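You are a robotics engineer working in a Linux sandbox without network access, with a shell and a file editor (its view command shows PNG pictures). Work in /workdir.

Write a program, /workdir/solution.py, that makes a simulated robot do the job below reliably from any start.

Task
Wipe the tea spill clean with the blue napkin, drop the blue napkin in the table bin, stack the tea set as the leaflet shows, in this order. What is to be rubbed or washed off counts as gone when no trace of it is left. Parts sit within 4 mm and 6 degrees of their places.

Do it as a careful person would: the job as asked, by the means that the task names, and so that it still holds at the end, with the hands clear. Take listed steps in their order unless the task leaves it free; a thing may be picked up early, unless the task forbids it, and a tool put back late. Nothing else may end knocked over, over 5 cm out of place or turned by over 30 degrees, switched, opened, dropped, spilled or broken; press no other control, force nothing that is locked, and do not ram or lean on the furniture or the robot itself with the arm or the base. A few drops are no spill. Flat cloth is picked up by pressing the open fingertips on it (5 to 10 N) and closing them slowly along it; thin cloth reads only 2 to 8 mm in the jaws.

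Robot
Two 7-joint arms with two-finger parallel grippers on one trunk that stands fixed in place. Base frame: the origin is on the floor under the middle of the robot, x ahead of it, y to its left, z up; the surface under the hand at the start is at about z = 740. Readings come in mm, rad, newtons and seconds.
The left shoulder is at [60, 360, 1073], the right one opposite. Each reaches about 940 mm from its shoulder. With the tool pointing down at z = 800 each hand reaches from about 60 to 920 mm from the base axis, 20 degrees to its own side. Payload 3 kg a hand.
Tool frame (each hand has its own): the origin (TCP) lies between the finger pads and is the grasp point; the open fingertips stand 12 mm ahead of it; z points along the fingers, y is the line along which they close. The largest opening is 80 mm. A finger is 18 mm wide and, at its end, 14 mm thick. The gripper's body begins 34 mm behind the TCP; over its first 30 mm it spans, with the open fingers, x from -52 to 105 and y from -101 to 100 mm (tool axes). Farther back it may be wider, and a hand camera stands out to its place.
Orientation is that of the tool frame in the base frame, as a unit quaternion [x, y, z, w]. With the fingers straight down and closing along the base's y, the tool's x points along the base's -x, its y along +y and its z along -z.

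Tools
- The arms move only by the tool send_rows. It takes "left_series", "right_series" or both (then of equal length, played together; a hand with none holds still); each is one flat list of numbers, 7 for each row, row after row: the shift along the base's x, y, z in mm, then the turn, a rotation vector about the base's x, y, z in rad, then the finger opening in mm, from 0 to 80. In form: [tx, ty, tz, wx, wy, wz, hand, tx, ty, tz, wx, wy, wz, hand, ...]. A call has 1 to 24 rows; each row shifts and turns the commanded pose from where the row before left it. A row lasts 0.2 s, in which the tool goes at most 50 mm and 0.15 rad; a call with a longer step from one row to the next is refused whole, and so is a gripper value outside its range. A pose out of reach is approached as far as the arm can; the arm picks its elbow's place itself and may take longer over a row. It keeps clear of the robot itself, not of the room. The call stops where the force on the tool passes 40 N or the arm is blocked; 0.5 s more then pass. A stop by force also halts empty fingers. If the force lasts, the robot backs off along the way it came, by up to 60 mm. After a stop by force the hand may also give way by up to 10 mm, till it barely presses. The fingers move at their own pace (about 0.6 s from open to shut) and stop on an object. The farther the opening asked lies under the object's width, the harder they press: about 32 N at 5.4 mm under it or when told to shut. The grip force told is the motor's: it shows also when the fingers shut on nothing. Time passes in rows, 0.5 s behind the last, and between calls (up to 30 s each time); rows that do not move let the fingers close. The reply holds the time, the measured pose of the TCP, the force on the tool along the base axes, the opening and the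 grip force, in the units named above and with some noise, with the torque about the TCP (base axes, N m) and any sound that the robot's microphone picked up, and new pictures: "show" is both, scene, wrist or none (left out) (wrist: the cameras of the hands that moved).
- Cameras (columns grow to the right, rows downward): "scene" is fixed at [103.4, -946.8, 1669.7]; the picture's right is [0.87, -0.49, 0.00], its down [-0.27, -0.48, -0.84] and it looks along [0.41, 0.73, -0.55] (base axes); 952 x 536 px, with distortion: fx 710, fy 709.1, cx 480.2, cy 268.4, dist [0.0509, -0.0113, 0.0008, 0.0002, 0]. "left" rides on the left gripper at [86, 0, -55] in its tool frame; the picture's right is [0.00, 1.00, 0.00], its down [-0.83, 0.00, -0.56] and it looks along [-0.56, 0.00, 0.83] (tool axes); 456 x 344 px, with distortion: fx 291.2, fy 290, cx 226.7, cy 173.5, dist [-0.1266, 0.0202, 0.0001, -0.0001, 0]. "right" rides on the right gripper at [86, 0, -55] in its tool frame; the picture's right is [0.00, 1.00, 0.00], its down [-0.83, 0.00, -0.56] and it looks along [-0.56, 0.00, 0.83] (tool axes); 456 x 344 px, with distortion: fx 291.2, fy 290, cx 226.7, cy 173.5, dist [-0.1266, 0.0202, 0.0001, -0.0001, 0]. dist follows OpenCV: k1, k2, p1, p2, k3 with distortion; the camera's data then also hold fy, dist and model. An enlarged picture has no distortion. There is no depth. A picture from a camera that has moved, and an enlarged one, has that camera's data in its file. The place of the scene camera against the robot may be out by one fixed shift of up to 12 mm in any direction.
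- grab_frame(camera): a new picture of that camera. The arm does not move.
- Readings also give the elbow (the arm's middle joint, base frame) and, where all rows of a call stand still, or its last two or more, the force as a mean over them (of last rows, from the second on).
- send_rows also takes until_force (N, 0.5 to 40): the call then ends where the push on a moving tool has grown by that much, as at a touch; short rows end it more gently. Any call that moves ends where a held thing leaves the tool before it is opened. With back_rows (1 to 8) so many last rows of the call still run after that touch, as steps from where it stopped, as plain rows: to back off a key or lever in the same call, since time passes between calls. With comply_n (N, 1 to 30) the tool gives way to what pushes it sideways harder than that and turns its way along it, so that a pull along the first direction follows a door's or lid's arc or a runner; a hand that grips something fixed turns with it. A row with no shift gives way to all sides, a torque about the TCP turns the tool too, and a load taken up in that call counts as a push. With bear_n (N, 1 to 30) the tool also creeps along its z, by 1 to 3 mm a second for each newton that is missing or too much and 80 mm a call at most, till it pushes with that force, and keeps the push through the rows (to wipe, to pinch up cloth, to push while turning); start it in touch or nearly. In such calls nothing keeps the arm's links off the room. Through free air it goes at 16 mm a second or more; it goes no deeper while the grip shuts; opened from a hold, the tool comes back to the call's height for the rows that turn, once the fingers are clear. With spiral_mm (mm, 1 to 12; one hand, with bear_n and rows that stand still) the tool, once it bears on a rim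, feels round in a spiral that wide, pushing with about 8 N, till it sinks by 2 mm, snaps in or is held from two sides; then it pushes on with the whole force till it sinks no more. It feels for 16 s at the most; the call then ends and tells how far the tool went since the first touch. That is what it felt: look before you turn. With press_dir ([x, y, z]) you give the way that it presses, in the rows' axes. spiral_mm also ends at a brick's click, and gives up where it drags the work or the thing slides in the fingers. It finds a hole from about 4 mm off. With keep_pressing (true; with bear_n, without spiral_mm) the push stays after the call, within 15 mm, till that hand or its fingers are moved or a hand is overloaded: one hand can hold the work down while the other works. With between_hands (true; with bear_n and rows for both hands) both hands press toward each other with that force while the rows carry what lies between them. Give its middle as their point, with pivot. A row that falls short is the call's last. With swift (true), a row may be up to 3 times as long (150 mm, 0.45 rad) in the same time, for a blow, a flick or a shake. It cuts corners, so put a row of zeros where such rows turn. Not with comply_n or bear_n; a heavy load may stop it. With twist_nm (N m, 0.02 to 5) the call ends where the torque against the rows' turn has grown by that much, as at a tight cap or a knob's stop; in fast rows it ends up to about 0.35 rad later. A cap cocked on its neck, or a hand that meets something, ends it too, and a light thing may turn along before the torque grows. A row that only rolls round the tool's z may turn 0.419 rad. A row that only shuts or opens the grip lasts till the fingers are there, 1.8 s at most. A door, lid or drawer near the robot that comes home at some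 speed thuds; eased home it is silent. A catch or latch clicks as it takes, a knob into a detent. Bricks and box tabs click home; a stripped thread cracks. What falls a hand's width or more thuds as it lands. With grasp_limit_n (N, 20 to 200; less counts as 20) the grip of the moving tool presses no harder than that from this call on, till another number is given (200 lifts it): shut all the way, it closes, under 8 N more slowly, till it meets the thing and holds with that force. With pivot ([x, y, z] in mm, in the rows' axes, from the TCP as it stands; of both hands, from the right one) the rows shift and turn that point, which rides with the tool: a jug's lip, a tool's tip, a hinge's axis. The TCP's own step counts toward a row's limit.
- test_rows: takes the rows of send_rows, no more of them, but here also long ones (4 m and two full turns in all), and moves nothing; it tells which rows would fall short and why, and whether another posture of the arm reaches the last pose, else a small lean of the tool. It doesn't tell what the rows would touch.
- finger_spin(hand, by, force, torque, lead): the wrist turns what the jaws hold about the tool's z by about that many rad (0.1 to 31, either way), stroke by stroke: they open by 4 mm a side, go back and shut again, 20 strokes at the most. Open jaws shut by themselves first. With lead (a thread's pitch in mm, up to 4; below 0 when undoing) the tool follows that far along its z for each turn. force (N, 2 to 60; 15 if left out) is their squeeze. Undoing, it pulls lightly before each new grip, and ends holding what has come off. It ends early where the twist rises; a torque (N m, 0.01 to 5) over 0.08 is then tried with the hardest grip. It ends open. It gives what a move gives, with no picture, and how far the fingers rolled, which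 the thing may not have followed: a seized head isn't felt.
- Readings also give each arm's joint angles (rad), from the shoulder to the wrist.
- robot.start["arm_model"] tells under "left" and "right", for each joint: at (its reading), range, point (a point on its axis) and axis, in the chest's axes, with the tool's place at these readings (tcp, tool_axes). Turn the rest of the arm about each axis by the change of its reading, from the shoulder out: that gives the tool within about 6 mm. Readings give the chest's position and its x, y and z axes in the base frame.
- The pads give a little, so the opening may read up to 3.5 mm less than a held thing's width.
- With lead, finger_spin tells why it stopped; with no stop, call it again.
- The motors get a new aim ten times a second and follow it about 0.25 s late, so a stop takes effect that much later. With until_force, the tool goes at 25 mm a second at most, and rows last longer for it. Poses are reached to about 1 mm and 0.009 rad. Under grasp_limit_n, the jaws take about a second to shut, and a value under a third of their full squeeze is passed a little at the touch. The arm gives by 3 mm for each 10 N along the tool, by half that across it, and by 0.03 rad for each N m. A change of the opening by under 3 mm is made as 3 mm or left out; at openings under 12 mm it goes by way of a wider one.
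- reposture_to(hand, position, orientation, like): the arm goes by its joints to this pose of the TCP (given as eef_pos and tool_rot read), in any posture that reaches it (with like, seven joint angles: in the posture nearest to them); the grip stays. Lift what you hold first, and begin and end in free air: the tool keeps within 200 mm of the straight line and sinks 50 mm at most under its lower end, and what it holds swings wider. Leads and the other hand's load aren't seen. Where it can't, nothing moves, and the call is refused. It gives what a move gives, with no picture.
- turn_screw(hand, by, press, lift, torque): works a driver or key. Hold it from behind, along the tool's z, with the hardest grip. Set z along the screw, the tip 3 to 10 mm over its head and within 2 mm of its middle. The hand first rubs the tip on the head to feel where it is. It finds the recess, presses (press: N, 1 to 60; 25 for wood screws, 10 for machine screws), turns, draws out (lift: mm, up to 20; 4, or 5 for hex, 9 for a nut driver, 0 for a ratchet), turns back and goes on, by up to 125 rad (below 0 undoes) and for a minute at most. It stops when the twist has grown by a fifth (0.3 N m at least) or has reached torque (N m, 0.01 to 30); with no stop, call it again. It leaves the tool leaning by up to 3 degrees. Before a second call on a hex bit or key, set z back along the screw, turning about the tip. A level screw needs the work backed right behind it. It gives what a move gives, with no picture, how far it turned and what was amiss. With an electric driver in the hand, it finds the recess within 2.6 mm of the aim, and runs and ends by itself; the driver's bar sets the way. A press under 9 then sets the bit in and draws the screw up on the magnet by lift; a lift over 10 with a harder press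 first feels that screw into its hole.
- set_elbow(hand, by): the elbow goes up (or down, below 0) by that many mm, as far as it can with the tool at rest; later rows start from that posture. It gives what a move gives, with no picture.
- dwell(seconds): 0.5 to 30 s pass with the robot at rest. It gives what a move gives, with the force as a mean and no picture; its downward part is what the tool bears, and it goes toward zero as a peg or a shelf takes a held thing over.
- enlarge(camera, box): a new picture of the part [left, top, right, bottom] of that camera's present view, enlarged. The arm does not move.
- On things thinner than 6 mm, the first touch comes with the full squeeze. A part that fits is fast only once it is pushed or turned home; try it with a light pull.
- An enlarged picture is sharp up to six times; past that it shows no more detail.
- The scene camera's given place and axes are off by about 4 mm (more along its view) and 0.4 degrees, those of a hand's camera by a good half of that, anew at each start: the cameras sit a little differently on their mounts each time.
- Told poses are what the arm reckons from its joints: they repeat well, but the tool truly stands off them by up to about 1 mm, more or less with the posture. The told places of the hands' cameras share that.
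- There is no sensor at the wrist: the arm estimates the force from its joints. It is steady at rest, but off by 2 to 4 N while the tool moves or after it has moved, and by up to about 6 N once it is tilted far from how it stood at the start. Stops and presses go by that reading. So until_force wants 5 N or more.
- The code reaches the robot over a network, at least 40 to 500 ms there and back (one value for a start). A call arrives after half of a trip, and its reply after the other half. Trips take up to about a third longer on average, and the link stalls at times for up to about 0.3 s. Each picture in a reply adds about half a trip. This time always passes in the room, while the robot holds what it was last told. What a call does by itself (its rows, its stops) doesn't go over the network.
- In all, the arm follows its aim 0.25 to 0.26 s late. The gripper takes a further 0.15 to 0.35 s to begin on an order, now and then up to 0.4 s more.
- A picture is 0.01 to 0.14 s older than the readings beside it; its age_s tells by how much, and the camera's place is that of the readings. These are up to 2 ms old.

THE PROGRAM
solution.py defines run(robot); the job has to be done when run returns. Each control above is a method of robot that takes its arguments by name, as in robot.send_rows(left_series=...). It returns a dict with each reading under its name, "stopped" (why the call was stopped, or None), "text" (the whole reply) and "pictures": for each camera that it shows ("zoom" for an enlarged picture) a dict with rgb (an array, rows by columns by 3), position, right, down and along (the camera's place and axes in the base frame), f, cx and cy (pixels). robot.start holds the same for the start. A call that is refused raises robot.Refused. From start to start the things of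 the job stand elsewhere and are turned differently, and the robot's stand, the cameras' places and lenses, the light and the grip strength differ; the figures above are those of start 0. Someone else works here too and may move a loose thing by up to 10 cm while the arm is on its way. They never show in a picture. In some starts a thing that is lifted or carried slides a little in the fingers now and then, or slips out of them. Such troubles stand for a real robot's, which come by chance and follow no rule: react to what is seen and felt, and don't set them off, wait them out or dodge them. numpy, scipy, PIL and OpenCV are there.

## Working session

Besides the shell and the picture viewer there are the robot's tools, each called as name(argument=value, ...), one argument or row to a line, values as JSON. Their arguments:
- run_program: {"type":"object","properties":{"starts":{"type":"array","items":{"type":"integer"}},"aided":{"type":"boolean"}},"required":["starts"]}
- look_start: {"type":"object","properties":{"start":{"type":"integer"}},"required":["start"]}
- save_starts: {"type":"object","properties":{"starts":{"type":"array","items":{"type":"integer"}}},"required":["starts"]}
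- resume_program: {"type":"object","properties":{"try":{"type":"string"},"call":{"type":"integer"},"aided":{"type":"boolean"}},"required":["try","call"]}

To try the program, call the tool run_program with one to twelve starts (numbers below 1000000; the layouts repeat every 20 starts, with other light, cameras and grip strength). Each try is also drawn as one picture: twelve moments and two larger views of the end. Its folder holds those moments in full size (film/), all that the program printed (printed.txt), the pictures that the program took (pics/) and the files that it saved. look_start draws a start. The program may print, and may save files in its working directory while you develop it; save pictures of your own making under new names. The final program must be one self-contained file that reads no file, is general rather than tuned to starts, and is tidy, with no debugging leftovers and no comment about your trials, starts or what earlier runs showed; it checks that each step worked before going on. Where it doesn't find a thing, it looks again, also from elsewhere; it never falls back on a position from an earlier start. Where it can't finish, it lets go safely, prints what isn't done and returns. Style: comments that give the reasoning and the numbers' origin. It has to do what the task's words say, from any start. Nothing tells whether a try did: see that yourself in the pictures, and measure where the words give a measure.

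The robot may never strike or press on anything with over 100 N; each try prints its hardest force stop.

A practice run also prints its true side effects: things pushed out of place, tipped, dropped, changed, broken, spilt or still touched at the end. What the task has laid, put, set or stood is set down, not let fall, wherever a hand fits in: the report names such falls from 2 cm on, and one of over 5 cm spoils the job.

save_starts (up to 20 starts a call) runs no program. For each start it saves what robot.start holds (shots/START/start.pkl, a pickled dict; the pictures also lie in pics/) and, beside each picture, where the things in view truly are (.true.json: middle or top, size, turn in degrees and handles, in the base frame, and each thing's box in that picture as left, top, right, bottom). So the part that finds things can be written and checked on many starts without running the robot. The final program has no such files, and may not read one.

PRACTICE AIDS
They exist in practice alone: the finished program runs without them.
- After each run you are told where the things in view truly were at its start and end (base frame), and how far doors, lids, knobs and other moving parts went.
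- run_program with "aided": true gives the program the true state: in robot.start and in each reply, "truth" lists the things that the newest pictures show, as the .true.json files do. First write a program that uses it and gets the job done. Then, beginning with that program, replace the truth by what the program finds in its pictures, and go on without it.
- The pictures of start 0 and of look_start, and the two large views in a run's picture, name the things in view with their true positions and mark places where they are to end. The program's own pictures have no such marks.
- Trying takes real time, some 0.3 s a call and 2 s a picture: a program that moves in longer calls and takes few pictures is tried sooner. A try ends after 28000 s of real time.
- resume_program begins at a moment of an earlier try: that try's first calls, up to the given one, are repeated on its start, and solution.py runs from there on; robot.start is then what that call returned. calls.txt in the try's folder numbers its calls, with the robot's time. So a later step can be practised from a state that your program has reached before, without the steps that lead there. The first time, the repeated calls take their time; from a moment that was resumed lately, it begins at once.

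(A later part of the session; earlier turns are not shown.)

```bash
cd /workdir && cat dev/p1_shapes.py dev/p2_vision.py
```

```text
from collections import Counter, namedtuple
from contextlib import suppress
from copy import copy
from itertools import product

import cv2
import numpy as np
from scipy import ndimage
from scipy.optimize import least_squares
from scipy.spatial import cKDTree
from scipy.spatial.transform import Rotation

TABLE = 740.0  # height of the table top, from the task sheet
UP = np.array([0.0, 0.0, 1.0])
DEG = np.pi / 180


class Trouble(Exception):
    """A step did not go as planned. It may be worth another attempt."""


# ---------------------------------------------------------------- geometry

def turn(vector):
    return Rotation.from_rotvec(vector).as_matrix()


def turn_of(matrix):
    return Rotation.from_matrix(matrix).as_rotvec()


def heading(angle):
    """The level unit vector(s) at that angle from the x axis."""
    return np.stack([np.cos(angle), np.sin(angle), np.zeros_like(angle)], -1)


def bearing(vector):
    return np.arctan2(vector[1], vector[0])


def wrap(angle, period=2 * np.pi):
    return (angle + period / 2) % period - period / 2


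def norm(vectors):
    return np.linalg.norm(vectors, axis=-1)


def unit(vectors):
    return vectors / np.maximum(norm(vectors), 1e-9)[..., None]


def along(line, step):
    """Points about `step` apart on a polyline, and the segment that each lies on."""
    points, segments = [], []
    for a, b in zip(line[:-1], line[1:]):
        count = max(1, round(norm(b - a) / step))
        points += [a + (b - a) * (k + 0.5) / count for k in range(count)]
        segments += [b - a] * count
    return np.array(points), np.array(segments)


def grid(span, step):
    """Level shifts of up to `span` each way."""
    steps = np.arange(-span, span + 0.01, step)
    return np.array([(x, y, 0.0) for x, y in product(steps, steps)])


def circle(radius, z):
    """Points and tangents of a level circle round the z axis."""
    angles = np.linspace(0, 2 * np.pi, 64 if radius > 15 else 24, endpoint=False)
    return radius * heading(angles) + z * UP, heading(angles + np.pi / 2)


class Pose:
    """A place and three axes (the columns of `rot`) in the base frame."""

    def __init__(self, pos, rot):
        self.pos, self.rot = np.array(pos, float), rot

    @property
    def yaw(self):
        return bearing(self.rot[:, 1]) - np.pi / 2  # by the y axis, which a tool keeps level

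    @property
    def tilt(self):
        return np.arccos(min(1.0, abs(self.rot[2, 2])))

    def to_base(self, points):
        return points @ self.rot.T + self.pos

    def to_own(self, points):
        return (points - self.pos) @ self.rot

    def at(self, pos, rot):
        twin = copy(self)
        twin.pos, twin.rot = np.array(pos, float), rot
        return twin

    def moved(self, shift=(0, 0, 0), spin=(0, 0, 0)):
        return self.at(self.pos + shift, turn(spin) @ self.rot)

    def at_height(self, z):
        return self.at((*self.pos[:2], z), self.rot)

    def carried(self, start, end):
        """Where this comes to if it rides with something that goes from `start` to `end`."""
        return self.at(end.to_base(start.to_own(self.pos)), end.rot @ start.rot.T @ self.rot)


def tool(pos, yaw, lean=0.0):
    """A tool pose with the fingers down, leaning toward `yaw` and closing square to it.

    The camera looks that way too, from behind the fingers.
    """
    return Pose(pos, turn(yaw * UP) @ turn((0, np.pi - lean, 0)))


# ------------------------------------------------------------------ shapes
# A shape stands on z = 0 of its own frame. It tells which edges show from a viewpoint (to fit
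# it to a picture), how deep a point lies in it (what it hides) and its skin (what to keep off).

class Turned:
    """A body of revolution, with tubes in its x-z plane for handle (+x) and spout."""

    def __init__(self, profile, mouth=None, tubes=()):
        self.profile = np.array(profile, float)  # (radius, z) from the foot up
        self.mouth = mouth  # inner radius at the top
        self.tubes = [np.array(tube, float) for tube in tubes]  # (x, z, radius)
        self.radius, self.height = self.profile.max(0)
        self.period = 2 * np.pi if tubes else 0  # the turn after which it looks the same
        self.beads = np.vstack([along(tube, 4)[0] for tube in self.tubes] + [np.zeros((0, 3))])
        self.centres = np.insert(self.beads[:, :2], 1, 0, axis=1)
        self.skin = np.vstack(
            [circle(r, z)[0][::2] for r, z in [*along(self.profile, 12)[0], *self.profile[[0, -1]]]]
            + [self.centres + self.beads[:, 2:] * side for side in np.r_[np.eye(3), -np.eye(3)]])
        widest = self.profile[self.profile[:, 0] == self.radius][-1]
        second = (mouth, self.height) if mouth else widest
        self.marks = [circle(*self.profile[-1]), circle(*second)]  # level edges to find it by

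    def depth(self, points):
        z = points[..., 2]
        wall = np.interp(z, self.profile[:, 1], self.profile[:, 0]) - norm(points[..., :2])
        depth = np.minimum(wall, np.minimum(z, self.height - z))
        if self.tubes:
            near = abs(points[..., 1]) < self.beads[:, 2].max()
            inside = self.beads[:, 2] - norm(points[near][:, None] - self.centres)
            depth[near] = np.maximum(depth[near], inside.max(1))
        return depth

    def edges(self, eye):
        found = [circle(self.mouth, self.height)] if self.mouth else []
        slopes = unit(np.diff(np.vstack([(0, 0), self.profile, (0, self.height)]), axis=0))
        for corner, below, above in zip(self.profile, slopes[:-1], slopes[1:]):
            # A sharp convex corner always shows, a blunt one only where it is the outline.
            points, tangents = circle(*corner)
            outward, sight = np.cross(tangents, UP), eye - points
            faces = [((s[1] * outward - s[0] * UP) * sight).sum(1) > 0 for s in (below, above)]
            bend = wrap(bearing(above) - bearing(below))
            shown = (bend > 60 * DEG) | (bend > 0) & (faces[0] != faces[1])
            found.append((points[shown], tangents[shown]))
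        # The outline of each cone of the wall: where its normal is square to the line of sight.
        (r, z), (dr, dz) = (a.T for a in along(self.profile, 3))
        cosine = (r + (eye[2] - z) * dr / np.maximum(dz, 1e-6)) / max(norm(eye[:2]), 1e-6)
        shown = abs(cosine) < 1
        for side in (-1, 1):
            outward = heading(bearing(eye) + side * np.arccos(cosine[shown]))
            found.append((outward * r[shown, None] + UP * z[shown, None],
                          unit(outward * dr[shown, None] + UP * dz[shown, None])))
            for tube in self.tubes:
                beads, steps = along(tube, 2.5)
                centres, tangents = (np.insert(a[:, :2], 1, 0, axis=1) for a in (beads, steps))
                across = unit(np.cross(tangents, eye - centres))
                found.append((centres + side * beads[:, 2:] * across, unit(tangents)))
        return tuple(np.vstack(part) for part in zip(*found))


class Slab:
    """A plate with rounded corners. With `sag`, its top arches down to both y sides."""

    def __init__(self, length, width, height, corner, sag=0.0, disc=None):
        self.half = np.array([length, width]) / 2
        self.height, self.corner, self.sag = height, corner, sag
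        self.radius = norm(self.half - corner) + corner
        self.period = np.pi / 2 if length == width else np.pi
        ways = heading((np.arange(4)[:, None] + np.linspace(0.01, 0.99, 4)).ravel() * np.pi / 2)
        corners = np.sign(ways[:, :2]) * (self.half - corner) + corner * ways[:, :2]
        flat, steps = along(np.vstack([corners, corners[0]]), 4)
        outline = self.on_top(flat), unit(self.on_top(flat + 0.01 * steps) - self.on_top(flat))
        self.marks = [outline, circle(disc, height)] if disc else [outline]
        self.skin = np.vstack([outline[0], outline[0] * (1, 1, 0 if sag == 0 else 1),
                               *(self.on_top(flat[::2] * share) for share in (0.6, 0.2))])

    def top(self, y):
        return self.height - self.sag * (y / self.half[1]) ** 2

    def on_top(self, flat):
        return np.c_[flat, self.top(flat[:, 1])]

    def depth(self, points):
        beyond = abs(points[..., :2]) - (self.half - self.corner)
        side = self.corner - norm(np.maximum(beyond, 0)) - np.minimum(beyond.max(-1), 0)
        z = points[..., 2]
        return np.minimum(side, np.minimum(z, self.top(points[..., 1]) - z))

    def edges(self, eye):
        return tuple(np.vstack(part) for part in zip(*self.marks))


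def handle(root, reach, low, high, bend=12.0, radius=4.2):
    """The centre line of a C-shaped handle."""
    arc = [(reach - bend + bend * np.sin(a), bend - bend * np.cos(a))
           for a in np.linspace(0, np.pi / 2, 4)]
    line = [(root, high), *[(x, high - z) for x, z in arc],
            *[(x, low + z) for x, z in arc[::-1]], (root, low)]
    return [(x, z, radius) for x, z in line]


# The things' own dimensions in mm, measured on close-up pictures of them.
SHAPES = {
    "trivet": Slab(155.6, 155.6, 7, corner=14, disc=54),
    "cup": Turned([(35, 0), (40.7, 12.5), (40.6, 66)], 36.4, [handle(41, 68.2, 16, 52)]),
    "teapot": Turned([(30, 0), (34, 3), (34, 8), (40, 8), (46.6, 17), (47.5, 34), (44.8, 54),
                      (31.5, 68.5), (31.6, 74)], 27.5,
                     [handle(47, 74, 20.8, 55.3),
                      [(-47, 32, 9), (-63.5, 39, 8), (-77.3, 68, 4.7)]]),
    "strainer": Turned([(21, 0), (26.5, 7), (26.5, 52), (30.6, 52), (30.6, 62)], 24.1),
    "lid": Turned([(19, 0), (22.5, 3), (22.5, 9), (31.8, 9), (31.8, 10.8), (7, 18), (8.5, 20.5),
                   (8.5, 30.7), (6, 33)]),
    "bin": Turned([(83.5, 0), (87.5, 100)]),
    "napkin": Slab(110, 105.5, 24.2, corner=1, sag=14.5),  # as it lies draped over its block
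    "block": Slab(80, 45, 18, corner=3),  # up to where its edges round off
}


class Thing(Pose):
    """A shape at a place; `pos` is the middle of its foot."""

    def __init__(self, name, pos, rot=np.eye(3)):
        super().__init__(pos, rot)
        self.name, self.shape = name, SHAPES[name]

    @property
    def skin(self):
        return self.to_base(self.shape.skin)

    def hides(self, points, eye, margin=-0.4):
        """Whether it, grown by `margin`, stands between each point and the eye.

        The default shrinks it a little, so that it does not hide its own outline.
        """
        points, eye = self.to_own(points), self.to_own(eye)
        middle = self.shape.height / 2 * UP
        size = norm(self.shape.skin - middle).max() + abs(margin)
        rays = unit(eye - points)
        nearest = ((middle - points) * rays).sum(1)
        close = norm(points + rays * np.maximum(nearest, 0)[:, None] - middle) < size
        steps = np.maximum(nearest[close, None] + np.arange(-size, size, 3.0), 0)
        hidden = np.zeros(len(points), bool)
        hidden[close] = (self.shape.depth(
            points[close, None] + rays[close, None] * steps[..., None]) > -margin).any(1)
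        return hidden


def gripper_boxes(opening):
    """The gripper as boxes (low and high corner, tool frame); the first four are the fingers.

    Sizes are from the task sheet, split up after a side view of the gripper.
    """
    w = opening / 2
    return np.array([
        [(-9, w, -9), (9, w + 14, 12)], [(-9, -w - 14, -9), (9, -w, 12)],
        [(-11, w + 7, -34), (11, w + 26, -9)], [(-11, -w - 26, -34), (11, -w - 7, -9)],
        [(-19, -101, -60), (19, 101, -34)],  # palm
        [(-32, -104, -110), (32, 104, -60)],
        [(68, -18, -90), (110, 18, -42)],  # camera
        [(-53, -15, -88), (-26, 15, -34)],  # fitting opposite the camera
        [(-60, -60, -300), (60, 60, -110)],  # wrist
    ], float)


def gripper_corners(pose, opening):
    """The corners of each of those boxes, in the base frame."""
    return [pose.to_base(np.array(list(product(*box.T)))) for box in gripper_boxes(opening)]


def pad_edges(side):
    """Points and tangents of the straight edges of one black pad, wide open, in the tool frame."""
    lines = np.array([[(9, 0.5, 10.3), (9, 7, 10.3)], [(9, 8.9, 8), (9, 8.9, -3)],
                      [(7, 8.3, -3.8), (-9, 8.3, -3.8)], [(-9.9, 7.5, -3.8), (-9.9, 2, -3.8)]])
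    parts = [along((line + (0, 40, 0)) * (1, side, 1), 0.5) for line in lines]
    return [np.vstack(part) for part in zip(*parts)]


# ---------------------------------------------------------------- pictures

def sample(image, uv):
    """The image's values at pixel places given in an array of any shape (..., 2)."""
    flat = uv.reshape(-1, 2).astype(np.float32)
    rows = np.pad(flat, ((0, 1024 - len(flat) % 1024), (0, 0))).reshape(-1, 1024, 2)
    values = cv2.remap(image, rows, None, cv2.INTER_LINEAR, borderMode=cv2.BORDER_CONSTANT)
    return values.reshape(-1, *image.shape[2:])[:len(flat)].reshape(uv.shape[:-1] + image.shape[2:])


class Camera:
    """A hand camera at one moment.

    `mount` is the shift and turn (camera axes) by which it sits off its told pose. All pictures
    of a hand share that array, so calibrating it corrects the earlier pictures too.
    """

    def __init__(self, data, mount):
        self.told_axes = np.array([data["right"], data["down"], data["along"]]).T
        self.told_eye = np.array(data["position"])
        self.focal = np.array([data["f"], data.get("fy", data["f"])])
        self.centre = np.array([data["cx"], data["cy"]]) - 0.5  # told from the pixel's corner
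        self.dist = np.array(data.get("dist", np.zeros(5)), float)
        self.size = np.array(data["rgb"].shape[1::-1])
        self.mount = mount

    @property
    def axes(self):
        return self.told_axes @ turn(self.mount[3:])

    @property
    def eye(self):
        return self.told_eye + self.told_axes @ self.mount[:3]

    def project(self, points):
        local = (points - self.eye) @ self.axes
        x, y = (np.clip(local[..., k] / np.maximum(local[..., 2], 1e-3), -1.5, 1.5) for k in (0, 1))
        k1, k2, p1, p2, k3 = self.dist
        r2 = x * x + y * y
        gain = 1 + r2 * (k1 + r2 * (k2 + r2 * k3)) + 2 * (p1 * y + p2 * x)
        return np.stack([x * gain + p2 * r2, y * gain + p1 * r2], -1) * self.focal + self.centre

    def pixels_per_mm(self, point):
        return self.focal[0] / max((point - self.eye) @ self.axes[:, 2], 30.0)


def tones_of(rgb):
    """Brightness, red against green and yellow against blue. They are logarithms, so that edges
    feel neither exposure nor colour cast; 20 levels are added to quieten the grain in the dark."""
    red, green, blue = np.log(np.float32(rgb) + 20).transpose(2, 0, 1)
    return np.dstack([(red + green + blue) / 3, red - green, (red + green) / 2 - blue])


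class View(Camera):
    """A picture. `screens` are sets of points whose hulls hide part of it."""

    def __init__(self, data, mount, screens=()):
        super().__init__(data, mount)
        self.rgb = np.ascontiguousarray(data["rgb"])
        # Colour counts double: the glaze differs from the table in tint more than in brightness.
        self.smooth = cv2.GaussianBlur(tones_of(self.rgb) * np.float32([1, 2, 2]), (0, 0), 0.9)
        self.slopes = [cv2.Sobel(self.smooth, -1, 1 - k, k, scale=1 / 8) for k in (0, 1)]
        # Most of any picture is smooth, so its median slope tells the grain.
        self.grain = max(2.5 * np.median(norm(np.dstack(self.slopes))), 0.008)
        self.clear = self.mask_off(screens)
        self.white = np.median(self.rgb[self.clear > 0], 0)  # the table top's colour

    def balance(self, ground, things):
        """Take the table top's colour at these points, as the picture may be half floor."""
        ground = ground[self.shows(ground, things)]
        if len(ground) > 1000:
            self.white = np.median(sample(self.rgb, self.project(ground)), 0)

    def mask_off(self, screens):
        """A picture that is 0 on and near the hull of each set of points, and 1 elsewhere."""
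        hulls = np.zeros(self.rgb.shape[:2], np.uint8)
        for points in screens:
            cv2.fillConvexPoly(hulls, cv2.convexHull(np.int32(self.project(points))), 1)
        return np.float32(ndimage.binary_erosion(hulls == 0, iterations=4))

    def shows(self, points, things=()):
        """Whether each point is in the picture and clear of the things' outlines."""
        clear = self.clear * self.mask_off(thing.skin for thing in things) if things else self.clear
        return sample(clear, self.project(points)) > 0.5

    def tones_at(self, points, things=()):
        """The tones at the points against the table's, and whether each shows past the things."""
        uv, grey = self.project(points), np.full((1, 1, 3), self.white.mean())
        tones = cv2.GaussianBlur(tones_of(self.rgb * grey / self.white) - tones_of(grey), (0, 0), 1)
        return *np.moveaxis(sample(tones, uv), -1, 0), self.shows(points, things)

    def edge_at(self, uv, normals):
        """The slope across the normals, and how like an edge that is: 1 for a clear edge,
        -1 for one that crosses it, 0 on average in plain or patterned places."""
        gx, gy = (sample(slope, uv) for slope in self.slopes)
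        nx, ny = normals[..., :1], normals[..., 1:]
        across, lengthwise = ((gx * nx + gy * ny) ** 2).sum(-1), ((gx * ny - gy * nx) ** 2).sum(-1)
        likeness = (across - lengthwise) / (across + lengthwise + self.grain ** 2)
        return np.sqrt(across), likeness * sample(self.clear, uv)

    def trace(self, points, tangents):
        """Where edge points fall in the picture, and their normals there."""
        uv = self.project(points)
        return uv, unit(self.project(points + 0.1 * tangents) - uv)[..., ::-1] * (1, -1)

    def outline(self, thing, others=()):
        """The thing's edge points and tangents that should show here, in the base frame."""
        points, tangents = thing.shape.edges(thing.to_own(self.eye))
        points, tangents = thing.to_base(points), tangents @ thing.rot.T
        shown = self.shows(points)
        for body in [thing, *(other for other in others if other.name != thing.name)]:
            shown[shown] = ~body.hides(points[shown], self.eye)
        return points[shown], tangents[shown]

    def match(self, thing, others, reach):
        """Pair the thing's edge points with the picture's edges within `reach` mm.

        Gives the points (own frame), normals, edge pixels and weights (0: no edge there).
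        """
        points, tangents = self.outline(thing, others)
        uv, normals = self.trace(points, tangents)
        span = max(reach * self.pixels_per_mm(thing.pos), 1.5)
        steps = np.arange(-np.ceil(2 * span) - 1, np.ceil(2 * span) + 2) / 2
        slope, likeness = self.edge_at(uv[:, None] + steps[:, None] * normals[:, None],
                                       normals[:, None])
        before, here, after = slope[:, :-2], slope[:, 1:-1], slope[:, 2:]
        weight = np.where((here >= before) & (here > after) & (likeness[:, 1:-1] > 0.35),
                          likeness[:, 1:-1], 0)
        offset = steps[1:-1] + 0.25 * (after - before) / np.maximum(2 * here - before - after, 1e-9)
        merit = weight * np.sqrt(here) * np.exp(-(steps[1:-1] / span) ** 2)
        best = np.arange(len(uv)), merit.argmax(1)
        offset = np.where(weight[best] > 0, offset[best], 0)
        return thing.to_own(points), normals, uv + offset[:, None] * normals, weight[best]


# ------------------------------------------------- fitting shapes to pictures

SEEN = 0.58  # the least support of a real thing; stray edges alone give up to about 0.5
# How far a fit may shift (mm) and turn (rad) a thing, as standard deviations in base axes.
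STANDING = np.array([10, 10, 0, 0, 0, 0.3])
CLOSE = np.array([10, 10, 1.5, 0, 0, 0.3])  # from close by, a picture tells the height as well
HELD = np.array([1, 1, 1, 0.01, 0.01, 0.03])
MOUNT = np.array([2.5, 2.5, 3.5, 0.004, 0.004, 0.004])  # the task sheet's mounting error


def slide(thing, views, others, span, step):
    """The thing shifted, by up to `span` mm each way, to where its edges show best."""
    shifts = grid(span, step)
    score = -1e-3 * norm(shifts)
    for view in views:
        points, tangents = (a[::2] for a in view.outline(thing, others))
        normals = view.trace(points, tangents)[1]
        score += view.edge_at(view.project(points + shifts[:, None]), normals)[1].sum(1)
    return thing.moved(shifts[score.argmax()])


def swivel(thing, views, others, span, step=3 * DEG):
    """The thing turned about its axis, by up to `span` each way, to where its edges show best."""
    def score(candidate):
        # An edge that should show and doesn't counts against a turn; a hidden one is neutral.
        return sum((view.edge_at(*view.trace(*view.outline(candidate, others)))[1] - 0.25).sum()
                   for view in views)
    if not thing.shape.period:
        return thing
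    turned = [thing.moved(spin=angle * thing.rot[:, 2]) for angle in np.arange(-span, span, step)]
    return max(turned, key=score)


def refine(thing, views, others, freedom=STANDING, reaches=(1.5, 1.0, 0.7)):
    """Draw the thing's outline onto the nearby edges, looking less far each round."""
    def placed(scaled):
        change = np.zeros(6)
        change[freedom > 0] = scaled * freedom[freedom > 0]
        return thing.moved(change[:3], change[3:])

    def misfit(scaled):
        body = placed(scaled)
        gaps = np.concatenate([
            ((view.project(body.to_base(points)) - edge) * normals).sum(1) * weight
            for view, (points, normals, edge, weight) in zip(views, matches)])
        # Gaps beyond a pixel count little (Cauchy loss): shadows and glints are edges too.
        return np.r_[np.sign(gaps) * np.sqrt(np.log1p(gaps ** 2)), scaled]

    freedom = freedom * (1, 1, 1, 1, 1, thing.shape.period > 0)
    best = np.zeros(np.count_nonzero(freedom))
    for reach in reaches:
        matches = [view.match(placed(best), others, reach) for view in views]
        best = least_squares(misfit, best, method="lm", max_nfev=60).x
    return placed(best)


def calibrate(views, pads):
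    """Set a camera's mount by its own finger pads, one in each view. Tells whether they showed.

    Two spots in the picture fix the camera's shift and roll. Pitch and yaw stay open, but
    their 0.2 degrees come to under 0.5 mm within a hand's breadth of the fingers.
    """
    def misfit(scaled):
        views[0].mount[:] = scaled * MOUNT
        told = [view.project(points).mean(0) for view, (points, _) in zip(views, pads)]
        return np.r_[10 * np.ravel(np.subtract(told, seen)), scaled]

    for span, step in ((8, 0.2), (1.4, 0.07), (0.3, 0.015)):  # mm
        seen, shares = [], []
        for view, pad in zip(views, pads):
            uv, normals = view.trace(*pad)
            shifts = grid(span, step)[:, :2] * view.pixels_per_mm(pad[0][0])
            slope, likeness = view.edge_at(uv + shifts[:, None], normals)
            best = (np.sqrt(slope) * likeness).sum(1).argmax()
            seen.append(uv.mean(0) + shifts[best])
            shares.append(likeness[best].mean())
        misfit(least_squares(misfit, np.zeros(6)).x)
    return min(shares)


def support(thing, views, others=()):
    """The share of the thing's expected edge points at which the pictures do show an edge.

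    Twenty missing points are added, so that a mere glimpse cannot score well.
    """
    weights = np.concatenate([view.match(thing, others, 0.7)[3] for view in views] + [np.zeros(20)])
    return np.mean(weights > 0)
```

```bash
cd /workdir && cat dev/p3_find.py
```

```text
# ----------------------------------------------------------- finding things

CELL = 2.0  # mm
# A chart of the table top, wider than the arms reach.
CHART = np.stack(np.meshgrid(np.arange(400, 1100, CELL), np.arange(-700, 700, CELL), TABLE,
                             indexing="ij"), -1)[:, :, 0]


def cells(points):
    """The chart indices of the cells under the points."""
    index = np.int32(np.round((points - CHART[0, 0])[..., :2] / CELL))
    return tuple(np.moveaxis(np.clip(index, 0, np.subtract(CHART.shape[:2], 1)), -1, 0))


def edge_chart(views, height):
    """The pictures' edges cast onto a level plane: only those at that height coincide.

    An edge is a complex number at twice its normal's angle, so that its sign does not matter.
    """
    total, count = 0, 0.5
    for view in views:
        uv = view.project(CHART + height * UP)
        flat, seen = sample(view.smooth, uv), sample(view.clear, uv)
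        slope = np.gradient(flat, axis=0) + 1j * np.gradient(flat, axis=1)
        total += seen * (slope ** 2).sum(2) / ((abs(slope) ** 2).sum(2) + (1.5 * view.grain) ** 2)
        count += seen
    return total / count


def guesses(name, views, count=5):
    """The places on the table where the shape's level outlines match the pictures best."""
    shape = SHAPES[name]
    spectra = {z: np.fft.fft2(edge_chart(views, z)) for z in {p[0, 2] for p, _ in shape.marks}}
    angles = np.arange(0, shape.period, 3 * DEG) if isinstance(shape, Slab) else [0]
    rots = [turn(angle * UP) for angle in angles]
    scores = []
    for rot in rots:
        spectrum = 0
        for points, tangents in shape.marks:
            stamp = np.zeros(CHART.shape[:2], complex)
            np.add.at(stamp, tuple(np.int32(np.round(-(rot @ points.T)[:2] / CELL))),
                      -np.exp(-2j * bearing(rot @ tangents.T)))
            spectrum += np.fft.fft2(stamp) * spectra[points[0, 2]]
        scores.append(np.float32(np.fft.ifft2(spectrum).real))
    best = np.max(scores, 0)
    peaks = np.argwhere(best == ndimage.maximum_filter(best, 15))
    return [Thing(name, CHART[i, j], rots[np.argmax([score[i, j] for score in scores])])
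            for i, j in peaks[np.argsort(-best[tuple(peaks.T)])[:count]]]


def confirm(thing, views, others):
    """The thing fitted to far pictures, or None if they do not show it about there.

    Each picture is judged by a fit of its own, since they disagree by a few millimetres.
    """
    views = [view for view in views if view.shows(thing.skin).mean() > 0.6]
    fits = [refine(slide(thing, [view], others, 4, 1), [view], others) for view in views]
    shares = [support(fit, [view], others) for fit, view in zip(fits, views)]
    if not views or np.mean(sorted(shares)[-2:]) < SEEN:
        return None
    return refine(fits[np.argmax(shares)], views, others, reaches=(3, 2))


def find(name, views, others):
    """The thing where it stands on the table, or None."""
    for guess in guesses(name, views, 3):
        if isinstance(guess.shape, Turned):
            nearest = sorted(views, key=lambda view: norm(view.eye - guess.pos))[:2]
            guess = swivel(guess, nearest, others, np.pi)
        if thing := confirm(guess, views, others):
            return thing
    return None


def largest_patch(weights):
    """The connected patch of non-zero cells that weighs most."""
    labels, count = ndimage.label(weights)
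    return labels == 1 + np.argmax(ndimage.sum(weights, labels, np.arange(1, count + 2)))


def inset(mask):
    """How far each cell lies inside the mask, in mm."""
    return CELL * ndimage.distance_transform_edt(mask)


def spanned(mask):
    """The cells within the convex hull of a mask."""
    mask = np.uint8(mask)
    return cv2.fillConvexPoly(mask, cv2.convexHull(cv2.findNonZero(mask)), 1) > 0


def covered(points):
    """The cells that have a point over them."""
    mask = np.zeros(CHART.shape[:2], bool)
    mask[cells(points)] = True
    return mask


def blue_at(view, points):
    """1 where a point looks like the napkin, -1 where it doesn't, 0 where it is out of view.

    The napkin reads about -0.2 in red and -0.35 in yellow; ask for half of that. In the bin's
    shade its brightness falls to -0.5, that of the black bin to -1.5.
    """
    light, red, yellow, shown = view.tones_at(points)
    return shown * np.where((red < -0.06) & (red + yellow < -0.28) & (light > -1), 1, -1)


def blue_share(view, points):
    votes = blue_at(view, points)
    return (votes > 0).sum() / max(np.count_nonzero(votes), 1)


def is_tea(red, yellow, share):
    """Tea reads about 0.2 in red and 0.45 in yellow; ask for that hue and a share of that depth."""
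    return (red + yellow > share * 0.65) & (yellow > red) & (yellow < 4 * red)


def bare_table(views):
    """The chart cells that show the plain table top: smooth, untinted and all of a piece."""
    bare = False
    for view in views:
        light, red, yellow, shown = view.tones_at(CHART)
        smooth = norm(np.dstack(np.gradient(light))) < 0.025  # a soft shadow's edge is half that
        plain = shown & smooth & (np.hypot(red, yellow) < 0.12)
        # Going 6 mm in and out again cuts off what hangs on by a thread, like white paper.
        bare |= inset(~largest_patch(inset(plain) > 6)) <= 6
    return bare


def find_napkin(views, region):
    """The napkin in that part of the chart or None, and whether it lies smooth over its block."""
    votes = sum(blue_at(view, CHART + 12 * UP) for view in views)
    patch = CHART[largest_patch(region * np.maximum(votes, 0))]
    if len(patch) * CELL ** 2 < 1500:  # crumpled, it still covers twice that
        return None, False
    angle = cv2.minAreaRect(np.float32(patch[:, :2]))[2] * DEG
    lays = [Thing("napkin", patch.mean(0), turn((angle + a) * UP)) for a in (0, np.pi / 2)]
    fits = [fit for lay in lays if (fit := confirm(lay, views, ()))]
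    return max(fits, key=lambda fit: support(fit, views), default=lays[0]), bool(fits)


class Table:
    """What is known of the table top apart from the things of the job."""

    def __init__(self, views, bare, things):
        sights = [view.tones_at(CHART, things) for view in views]
        in_view = np.any([view.shows(CHART) for view in views], 0)
        hidden = in_view & ~np.any([shown for *_, shown in sights], 0)
        free = inset(inset(~(bare | hidden)) <= 16) > 16  # closed over the things' shadows
        self.ground, self.room = CHART[bare], inset(free)
        # What has table all round it is flat. What runs on out of sight behind the table's free
        # part stands up, as the leaflet does, which rises by 2 mm for each 1 mm that it leans back.
        flat = ndimage.binary_fill_holes(free)
        behind = np.maximum.accumulate(flat) & ~flat
        upright = ndimage.binary_propagation(behind & covered(CHART[-1]), mask=behind)
        self.skyline = TABLE + upright * (30 + 2 * inset(~flat))
        # A stain on the table shows at the same place from everywhere; the leaflet's browns don't.
        votes = sum(shown * np.where(is_tea(red, yellow, 0.5), 1, -1)
                    for _, red, yellow, shown in sights)
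        self.tea = CHART[largest_patch(np.maximum(votes, 0) * (inset(flat) > 40) * ~bare)]

    def headroom(self, points):
        """About how near the points come to what stands up; its slope halves the height over it."""
        under = self.skyline[cells(points)]
        return ((points[:, 2] - under)[under > TABLE] / 2).min(initial=100)


def traces(view, patch, things):
    """The points of a fine square of table points at which a close picture shows tea."""
    _, red, yellow, shown = view.tones_at(patch, things)
    if not shown.any():
        raise Trouble("can't see the place of the spill")
    tea = shown & is_tea(red - np.median(red[shown]), yellow - np.median(yellow[shown]), 0.25)
    return patch[ndimage.binary_opening(tea)]
```

```bash
cd /workdir && cat dev/p4_arm.py
```

```text
# -------------------------------------------------------------------- arms

CRUISE = TABLE + 220  # an empty hand at this height clears the finished stack (175 mm) by 30 mm
OPEN = 80.0
TOUCH = 8.0  # N: twice the error of the force reading while the arm moves


class Arm:
    """One arm with its gripper and camera."""

    def __init__(self, robot, name):
        self.robot, self.name = robot, name
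        self.side = 1 if name == "left" else -1
        self.reading = robot.start
        self.shoulder = np.add(robot.start["chest position"], (60, 360 * self.side, 0))
        self.mount = np.zeros(6)
        self.calibrated = False
        self.opening = OPEN  # as last asked for
        self.load = None  # what it holds: the thing, and the tool's pose when it was there

    @property
    def pose(self):
        return Pose(self.reading[self.name + "_eef_pos"],
                    Rotation.from_quat(self.reading[self.name + "_tool_rot"]).as_matrix())

    @property
    def width(self):
        return self.reading[self.name + "_gripper_width"]

    @property
    def held(self):
        thing, pose = self.load
        return thing.carried(pose, self.pose)

    def azimuth(self, point):
        return bearing(point - self.shoulder)

    def roll(self, pose):
        """About how far the last joint is from the middle of its range of 164 degrees each way."""
        return wrap(pose.yaw - self.azimuth(pose.pos) + self.side * 45 * DEG)

    def spare_reach(self, pose):
        """By the arm's model, the wrist lies 207 mm behind the TCP and 88 mm aside, and at most
        719 mm from the shoulder."""
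        shoulder = pose.to_own(self.shoulder)
        return 719 - np.hypot(norm(shoulder[:2]) - 88, shoulder[2] + 207)

    def strain(self, pose):
        """A cost that grows toward the arm's limits and is infinite close to them."""
        reach, roll = self.spare_reach(pose), abs(self.roll(pose)) / DEG
        if reach < 12 or roll > 140:
            return np.inf
        return max(0, 40 - reach) / 15 + (roll / 110) ** 4

    def rows(self, start, goal, shares):
        """Rows through the given shares of the way, turning the way that the last joint allows."""
        def tilt(pose):
            return turn_of(pose.rot @ tool(pose.pos, pose.yaw).rot.T)

        spin = self.roll(goal) - self.roll(start) + self.azimuth(goal.pos) - self.azimuth(start.pos)
        # An empty hand keeps its lean while it turns. With a load the lean turns along, which
        # keeps the load upright.
        swing = spin * UP * (self.load is not None)
        rows, last = [], start
        for share in shares:
            lean = (1 - share) * tilt(start) + share * turn(-swing) @ tilt(goal)
            pose = tool(start.pos + share * (goal.pos - start.pos), start.yaw + share * spin)
            pose = pose.moved(spin=turn(share * swing) @ lean)
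            rows.append([*(pose.pos - last.pos), *turn_of(pose.rot @ last.rot.T), self.opening])
            last = pose
        return rows

    def series(self, rows):
        return {self.name + "_series": [float(value) for row in rows for value in row]}

    def can_follow(self, poses):
        """Ask the robot whether the arm gets through these poses from where it is."""
        rows = [row for start, goal in zip([self.pose, *poses], poses)
                for row in self.rows(start, goal, (1 / 3, 2 / 3, 1))]
        return "fall short" not in self.robot.test_rows(**self.series(rows))["text"]

    def send(self, rows, **options):
        """Play rows. Tells whether an expected touch ended them; any other stop is trouble."""
        for first in range(0, len(rows), 24):
            self.reading = self.robot.send_rows(**self.series(rows[first:first + 24]), **options)
            if stop := self.reading["stopped"]:
                if "as was asked" in stop:
                    return True
                if "left the tool" in stop:
                    self.load = None
                raise Trouble(stop)
        return False

    def move(self, goal, step=45.0):
        """Go straight to a pose, easing in and out, by at most `step` mm a row."""
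        whole = np.array(self.rows(self.pose, goal, np.arange(1, 9) / 8))
        # A row may go 50 mm or turn 0.15 rad, so a radian counts as 330 mm.
        length = 8 * max(norm(whole[:, :3]).max(), 330 * norm(whole[:, 3:6]).max())
        count = int(np.ceil(length / (step if self.load is None else min(step, 30)))) + 2
        speeds = np.minimum(np.minimum(np.arange(count), np.arange(count)[::-1]) + 0.5, 2)
        self.send(self.rows(self.pose, goal, np.cumsum(speeds) / speeds.sum()))
        if norm(goal.pos - self.pose.pos) > 12 or norm(turn_of(goal.rot @ self.pose.rot.T)) > 0.1:
            raise Trouble(f"the {self.name} arm fell short of {goal.pos.round()}")

    def settle(self, goal):
        """Go to a pose and make up for what the arm misses it by."""
        self.move(goal)
        self.send(self.rows(self.pose, goal, [1]))

    def travel(self, goal, height=CRUISE):
        """Go to a pose by way of a height that clears what lies between."""
        if self.pose.pos[2] < height - 3:
            self.move(self.pose.at_height(height))
        if goal.pos[2] < height - 3:
            self.move(goal.at_height(height))
        self.settle(goal)

    def park(self):
        """Wait beside the table's front edge, where the other arm never has to go."""
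        goal = tool(self.shoulder + (350, 160 * self.side, 0), 0)
        if norm(self.pose.pos - goal.pos) > 20:
            self.travel(goal)

    def lower(self, z, step):
        """Go down to that height by `step` mm a row. Tells whether a touch came first."""
        drop = self.pose.pos[2] - z
        count = int(np.ceil(drop / step))
        return count > 0 and self.send([[0, 0, -drop / count, 0, 0, 0, self.opening]] * count,
                                       until_force=TOUCH)

    def fingers(self, opening):
        self.opening = opening
        self.send([[0] * 6 + [opening]] * 2)

    def look(self, at=None, masked=True):
        """A picture; with points to look at, enlarged to those."""
        data = self.robot.grab_frame(camera=self.name)["pictures"][self.name]
        if at is not None:
            camera = Camera(data, self.mount)
            uv = np.clip(camera.project(at), 25, camera.size - 25)
            box = [int(edge) for edge in (*uv.min(0) - 25, *uv.max(0) + 25)]
            data = self.robot.enlarge(camera=self.name, box=box)["pictures"]["zoom"]
        return View(data, self.mount, gripper_corners(self.pose, self.width)[:4] if masked else ())

    def calibrate(self):
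        pose = self.pose
        pads = [(pose.to_base(points), tangents @ pose.rot.T)
                for points, tangents in map(pad_edges, (-1, 1))]
        views = [self.look(points, masked=False) for points, _ in pads]
        self.calibrated = calibrate(views, pads) > SEEN
        if not self.calibrated:
            self.mount[:] = 0
```

```bash
cd /workdir && sed -n 1,360p dev/p5_job.py
```

```text
# ------------------------------------------------------------------ the job

YAWS = np.arange(0, 360, 15) * DEG
# How each thing is held: the TCP's height over its foot, the openings to come in and to hold
# with, the width that the fingers then read, and the turns that the hand may have against it.
Grip = namedtuple("Grip", "height enter hold width turns")
GRIPS = {
    # The vessels are held by fingers spread in the mouth, which centres them and keeps them level;
    # outside they are too wide or too sloped. Only the straight fingertips go in. 3 mm past the
    # wall press with about 10 N, far over their weight; much more and they jump when let go.
    # A handle square to the fingers' line would tip them about that line.
    "cup": Grip(65, 28, 43, 41.5, YAWS[abs(np.sin(YAWS)) > 0.6]),
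    "teapot": Grip(73, 14, 27, 25.5, YAWS[abs(np.sin(YAWS)) > 0.1]),
    "strainer": Grip(61, 6, 17.5, 15.5, YAWS),
    "lid": Grip(31.5, 44, 0, 16.5, YAWS),  # by its knob
    "block": Grip(17, OPEN, 0, 46, (0, np.pi)),  # across its width, also through the napkin
}
# The leaflet: each part, what it sits on, and how high its foot is over the foot of that.
STACK = {"cup": ("trivet", 7), "teapot": ("cup", 57), "strainer": ("teapot", 22),
         "lid": ("strainer", 53.5)}
LEANS = np.arange(-21, 29, 7) * DEG  # leaning outward adds 3.5 mm of reach a degree
DETOUR = 6.0  # the cost of splitting a move in two: a little more than leaning by 21 degrees
SLIDE = 13.0  # the depth of the grips: a load that slides further is lost
CLOTH = 0.8  # shut fingers read more than this with cloth in them; the task sheet gives 2 to 8 mm
ATTEMPTS = 6  # for each step; after a trouble the hands draw back and all is looked for afresh

# A way to move a thing: the arm, its tool poses at both ends, and where the thing then stands.
Plan = namedtuple("Plan", "cost arm pick place goal")


def gap_to_gripper(points, pose, opening):
    """How near the gripper at that pose comes to any of the points."""
    local = pose.to_own(points[norm((points - pose.pos)[:, :2]) < 220])[:, None]
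    low, high = gripper_boxes(opening).transpose(1, 0, 2)
    return norm(local - np.clip(local, low, high)).min(initial=100)


def hover(pose):
    """From here the camera sees what the pose is aimed at; the fingers clear any tea thing."""
    return pose.at_height(max(pose.pos[2] + 45, TABLE + 105))


class Job:
    """What is known of the table, and the steps of the task."""

    def __init__(self, robot):
        self.arms = [Arm(robot, "left"), Arm(robot, "right")]
        self.things = {}  # where each was last seen standing
        self.table = None
        self.draped = False  # whether the napkin lies on its block
        self.caught_side = 1  # the finger (by the tool's y) that the napkin last caught on
        self.block_home = None  # where the block belongs, once it has been moved
        self.tea = np.zeros((0, 3))  # all the places where tea has been seen
        self.placings = Counter()  # how often each part has been set on the stack

    def others(self, *names):
        """The things but for those named; one that is carried counts where it is now."""
        held = {arm.held.name: arm.held for arm in self.arms if arm.load}
        return [held.get(name, thing) for name, thing in self.things.items() if name not in names]

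    def note(self, thing):
        """Record where a thing stands. The block and a napkin draped over it go together."""
        self.things[thing.name] = thing
        if self.draped and thing.name in ("block", "napkin"):
            for name in ("block", "napkin"):
                self.things[name] = Thing(name, thing.pos, thing.rot)

    def parts_on(self, name):
        """The parts that are stacked on a thing, from the bottom up."""
        for part, (base, height) in STACK.items():
            if base == name and {part, base} <= set(self.things):
                if norm(self.things[part].pos - self.things[base].pos - height * UP) < 25:
                    return [part, *self.parts_on(part)]
        return []

    def use(self, arm):
        """One arm works at a time."""
        for other in self.arms:
            if other is not arm:
                other.park()
        return arm

    def nearest_arm(self, point):
        free = [arm for arm in self.arms if arm.load is None]
        return min(free, key=lambda arm: norm(point - arm.shoulder))

    # ---- looking

    def survey(self):
        """Find everything. What does not show at first is looked for from further places."""
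        views = []
        for stations in ([(570, 100, 0), (570, 320, 0)],
                         [(680, 40, -40), (700, 300, 0), (600, 480, 15)]):
            for arm, (x, y, yaw) in product(self.arms, stations):
                pose = tool((x, y * arm.side, TABLE + 340), yaw * arm.side * DEG, -5 * DEG)
                self.use(arm).travel(pose)
                if not arm.calibrated:
                    arm.calibrate()
                views.append(arm.look())
            missing = self.take_stock(views)
            missing += [arm.name + " finger pads" for arm in self.arms if not arm.calibrated]
            if not missing:
                return
        raise Trouble("can't see the " + ", ".join(missing))

    def take_stock(self, views):
        """Update the things from far pictures. Gives the names of those that do not show."""
        needed = ["bin", "trivet", *STACK]
        for name in needed:
            self.locate(name, views)
        missing = [name for name in needed if name not in self.things]
        if len(missing) > 3:
            return missing
        ground = CHART[inset(~spanned(covered(self.obstacles()))) < 40]  # round the things is table
        for view in views:
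            view.balance(ground, self.others())
        bare = bare_table(views)
        self.locate_napkin(views, bare)
        self.table = Table(views, bare, self.others())
        return missing

    def locate(self, name, views):
        """Keep what closer looks have told, if the thing or a part on it still shows there."""
        for part in [name, *self.parts_on(name)]:
            known = self.things.get(part)
            seen = known and confirm(known, views, self.others(part))
            if seen and norm(seen.skin - known.skin).max() < 7:  # far pictures err by 5 mm
                return
        self.things.pop(name, None)
        thing, trivet = find(name, views, self.others()), self.things.get("trivet")
        if thing and trivet and trivet.shape.depth(trivet.to_own(thing.pos + 3 * UP)) > 0:
            thing = thing.moved(trivet.shape.height * UP)
        if not thing and trivet and name in STACK and STACK[name][0] in self.things:
            thing = confirm(self.seat(name), views, self.others())  # it may have dropped in
        if thing:
            self.things[name] = thing

    def locate_napkin(self, views, bare):
        region = spanned(bare)
        if "bin" in self.things:
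            region &= norm(CHART - self.things["bin"].pos) > SHAPES["bin"].radius
        napkin, smooth = find_napkin(views, region)
        block = self.things.get("block")
        # Fingers that have carried the block leave the napkin creased, but still on it.
        creased = self.draped and napkin and not smooth and norm(napkin.pos - block.pos) < 15
        self.draped = bool(smooth or creased)
        self.things.pop("napkin", None)
        if napkin:
            self.note(block if creased else napkin)
        if not self.draped:
            self.locate("block", views)

    def look_down(self, point, height, zoom=None):
        """A picture of a point by a free hand, from that high over it and a little this side."""
        arm = self.use(self.nearest_arm(point))
        yaw = arm.azimuth(point)
        poses = [tool(point + height * UP - back * heading(yaw), yaw) for back in range(0, 600, 20)]
        arm.travel(next(pose for pose in poses if arm.spare_reach(pose) > 20))
        return arm.look(zoom)

    def measure(self, view, name, span=8):
        """Correct a thing's pose by a close picture. Tells whether it shows within `span` mm."""
        thing, others = self.things[name], self.others(name)
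        thing = swivel(slide(thing, [view], others, span, 0.7), [view], others, 15 * DEG, 1.5 * DEG)
        thing = refine(thing, [view], others, CLOSE)
        if support(thing, [view], others) < SEEN:
            return False
        self.note(thing)
        return True

    def inspect(self, view, name):
        """The thing as a close picture shows it."""
        if name == "napkin" or name == "block" and self.draped:
            view.balance(self.table.ground, self.others())
            # A creased napkin has no outline to go by, but its middle must be blue all over.
            middle = self.things["napkin"].pos + grid(16, CELL) + (24 if self.draped else 8) * UP
            seen = self.draped and self.measure(view, "napkin") or blue_share(view, middle) > 0.9
        else:
            seen = self.measure(view, name)
        if not seen:
            raise Trouble(f"the {name} is not where it should be")
        return self.things[name]

    # ---- planning

    def obstacles(self, *ignored):
        """The skin of all other things. A napkin on its block goes with the block."""
        if "block" in ignored and self.draped:
            ignored += ("napkin",)
        return np.vstack([thing.skin for thing in self.others(*ignored)])

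    def cost(self, arm, pose, opening, obstacles):
        """How awkward a tool pose is; infinite if out of reach or within 8 mm of an obstacle."""
        cost = arm.strain(pose)
        if cost == np.inf or arm.spare_reach(pose.at_height(CRUISE + 20)) < 5:
            return np.inf
        gap = min(gap_to_gripper(obstacles, pose, opening),
                  self.table.headroom(np.vstack(gripper_corners(pose, opening))))
        return cost + max(0, 30 - gap) / 8 if gap > 8 else np.inf

    def holds(self, arm, thing, lean):
        """The cost and the tool's pose for each turn of the hand round the thing."""
        grip, obstacles = GRIPS[thing.name], self.obstacles(thing.name)
        # What the thing sits in is shielded from the fingertips by the thing itself.
        obstacles = obstacles[norm((obstacles - thing.pos)[:, :2]) > thing.shape.radius + 4]
        point = thing.pos + (grip.height + 9 * abs(np.sin(lean))) * UP  # the tips' corners dip
        poses = [tool(point, thing.yaw + yaw, lean) for yaw in grip.turns]
        opening = max(grip.enter, grip.width)
        return [(self.cost(arm, pose, opening, obstacles), pose) for pose in poses]

    def plans(self, thing, goal, arms):
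        """The ways to bring a thing to a goal in one grip, the best first."""
        found = []
        pairs = zip if thing.shape.period else product  # a round thing may end turned any way
        for arm, lean in product(arms, LEANS):
            for (a, pick), (b, place) in pairs(*(self.holds(arm, t, lean) for t in (thing, goal))):
                if (cost := a + b + (lean / (9 * DEG)) ** 2) < np.inf:
                    cost += 0.2 * abs(arm.roll(place) - arm.roll(pick))
                    found.append(Plan(cost, arm, pick, place, thing.carried(pick, place)))
        return sorted(found, key=lambda plan: plan.cost)

    def choose(self, plans):
        """The first of the best few plans that the robot itself says it can follow."""
        for plan in plans[:12]:
            pick, place = plan.pick.at_height(CRUISE), plan.place.at_height(CRUISE)
            if self.use(plan.arm).can_follow([pick, plan.pick, pick, place, plan.place, place]):
                return plan
        return None

    def free_spots(self, thing, near, spill=None):
        """Poses on the table with a finger's room all round the thing, those near a point first."""
        thing = thing.at(np.zeros(3), turn(thing.yaw * UP))
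        outline = thing.skin
        if thing.name in ("block", "napkin"):  # the napkin's hem may take up that room
            outline = thing.to_base(0.7 * SHAPES["napkin"].skin)
        room = np.minimum(self.table.room + 10, inset(~covered(self.obstacles(thing.name))))
        if spill is not None:  # beyond the sweep of the palm, or for low things of the napkin
            room = np.minimum(room, norm(CHART - spill) - (120 if thing.shape.height > 40 else 60))
        spots = CHART[::10, ::10].reshape(-1, 3)
        spots = spots[room[cells(spots[:, None] + outline)].min(1) > 25]
        effort = norm(spots - near) + spots[:, 0] / 2  # the table's front is the easiest to reach
        return [thing.moved(spot) for spot in spots[np.argsort(effort)]]

    # ---- moving things

    def take(self, arm, name, planned):
        """Look once more and grip the thing as planned."""
        grip, before = GRIPS[name], self.things[name]
        arm.travel(hover(planned))
        pose = planned.carried(before, self.inspect(arm.look(), name))
        arm.fingers(grip.enter)
        arm.settle(pose.moved(28 * UP))
        if arm.lower(pose.pos[2], 4) and arm.pose.pos[2] > pose.pos[2] + 3:
            raise Trouble(f"the fingers met something on their way to the {name}")
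        arm.fingers(grip.hold)
        thing, across = self.things[name], arm.pose.rot[:, 1]  # the fingers centre it that way
        arm.load = thing.moved((arm.pose.pos - thing.pos) @ across * across * (1, 1, 0)), arm.pose
        self.check_hold(arm)

    def check_hold(self, arm):
        name = arm.held.name
        if abs(arm.width - GRIPS[name].width) > 3.5:
            raise Trouble(f"the fingers read {arm.width} mm, so they don't hold the {name}")

    def see_load(self, arm):
        """Check that the load is still in the fingers. Gives how far it has slid down in them."""
        self.check_hold(arm)
        if arm.held.name == "block":  # hidden under the napkin; its width tells that it is held
            return 0
        views, held = [arm.look()], arm.held
        fits = [refine(slide(held.moved(-sunk * UP), views, (), 2.5, 0.5), views, (), HELD)
                for sunk in np.linspace(0, SLIDE, 7)]
        shares = [support(fit, views) for fit in fits]
        if max(shares) < 0.45:  # less than for a standing thing, since the hand shades it
            if arm.opening:  # spread further, the fingers' width will tell whether it is lost
                arm.fingers(arm.opening + 6)
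            raise Trouble(f"the {held.name} does not show in the fingers")
        if max(shares) > shares[0] + 0.08:  # more than the grain of a picture makes
            arm.load = fits[np.argmax(shares)], arm.pose
        elif held.shape.radius > 35:  # narrower things are centred better than a picture tells
            arm.load = fits[0], arm.pose
        return held.pos[2] - arm.held.pos[2]

    def clearance(self, arm, start, end):
        """The TCP's height at which the load clears all between two places, even if it slides."""
        held, obstacles = arm.held, self.obstacles(arm.held.name)
        aside = cKDTree(np.linspace(start, end, 50)[:, :2]).query(obstacles[:, :2])[0]
        # No load reaches further out than 80 mm; the hand does 130 mm, from 34 mm over the TCP.
        under_load, under_hand = (obstacles[aside < r, 2].max(initial=TABLE) for r in (90, 150))
        return max(under_load + SLIDE + 7 + arm.pose.pos[2] - held.pos[2], under_hand)

    def lift(self, arm, goal):
        arm.move(arm.pose.at_height(self.clearance(arm, arm.held.pos, goal.pos)))
        if self.see_load(arm) > SLIDE / 2:
            raise Trouble(f"the {arm.held.name} has slid too far in the fingers to be carried")

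    def set_down(self, arm, goal):
        """Carry the load to the goal, lower it by feel and let go."""
        pose = arm.pose.carried(arm.held, goal)
        over = self.clearance(arm, goal.pos, goal.pos)
        arm.travel(pose.at_height(over), self.clearance(arm, arm.held.pos, goal.pos))
        for _ in range(3):
            if goal.pos[2] > TABLE + 4:
                self.see_load(arm)
                pose = arm.pose.carried(arm.held, goal)
                arm.settle(pose.at_height(over))
            # The stop comes 0.25 s late, so the last bit goes slowly. 1 mm too deep is a 3 N push.
            arm.lower(pose.pos[2] + 8, 3) or arm.lower(pose.pos[2] - 1, 1.5)
            # An early touch on the table means that the load has slid; elsewhere it may be a rim.
            if arm.pose.pos[2] - pose.pos[2] < (4 if goal.pos[2] > TABLE + 4 else SLIDE):
                self.note(goal)
                self.let_go(arm)
                return
            arm.move(pose.at_height(over), 15)
        raise Trouble(f"the {goal.name} does not go down into its place")

    def let_go(self, arm):
        grip, arm.load = GRIPS.get(arm.held.name), None
        arm.fingers(grip.enter if grip else OPEN)
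        arm.move(hover(arm.pose), 15)
        arm.fingers(OPEN)

    def shift(self, name, goals, arms):
        """Move a thing to the first of the goals on the table that an arm can bring it to."""
        choices = (self.choose(self.plans(self.things[name], goal, arms)) for goal in goals)
        plan = next(filter(None, choices), None)
        if plan is None:
            raise Trouble(f"no way to move the {name}")
        self.take(plan.arm, name, plan.pick)
        self.lift(plan.arm, plan.goal)
        self.set_down(plan.arm, plan.goal)
        return plan.arm

    # ---- step 1: the spill

    def tea_near(self, point):
        """The places round a point where a close picture shows tea, however faint."""
        patch = point + grid(70, 0.5).reshape(281, 281, 3)
        view = self.look_down(point, 220, patch[::40, ::40].reshape(-1, 3))
        return traces(view, patch, self.others())

    def wipe_area(self):
        """Two opposite corners of what the fingertips sweep: all the tea seen, and 12 mm more."""
        return self.tea.min(0) + (-12, -12, 14), self.tea.max(0) + (12, 12, 14)

    def wipe_plan(self, arm):
        """The tool's yaw for wiping that has the fewest things in its way, and their names."""
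        low, high = self.wipe_area()
        places = [low + (high - low) * (a, b, 0) for a, b in product((0, 0.5, 1), repeat=2)]
        # Where the block is not known, the napkin that hides it stands in for it.
        loose = [name for name in [*GRIPS, "napkin"] if name in self.things][:len(GRIPS)]
        options = []
        for yaw in YAWS:
            poses, names = [tool(place, yaw) for place in places], []
            for name in loose:
                skin = self.things[name].skin
                if (norm((skin - np.clip(skin, low, high))[:, :2]).min() < 25
                        or min(gap_to_gripper(skin, pose, 3) for pose in poses) < 12):
                    names.append(name)
            obstacles = self.obstacles(*names, "trivet", "napkin")
```

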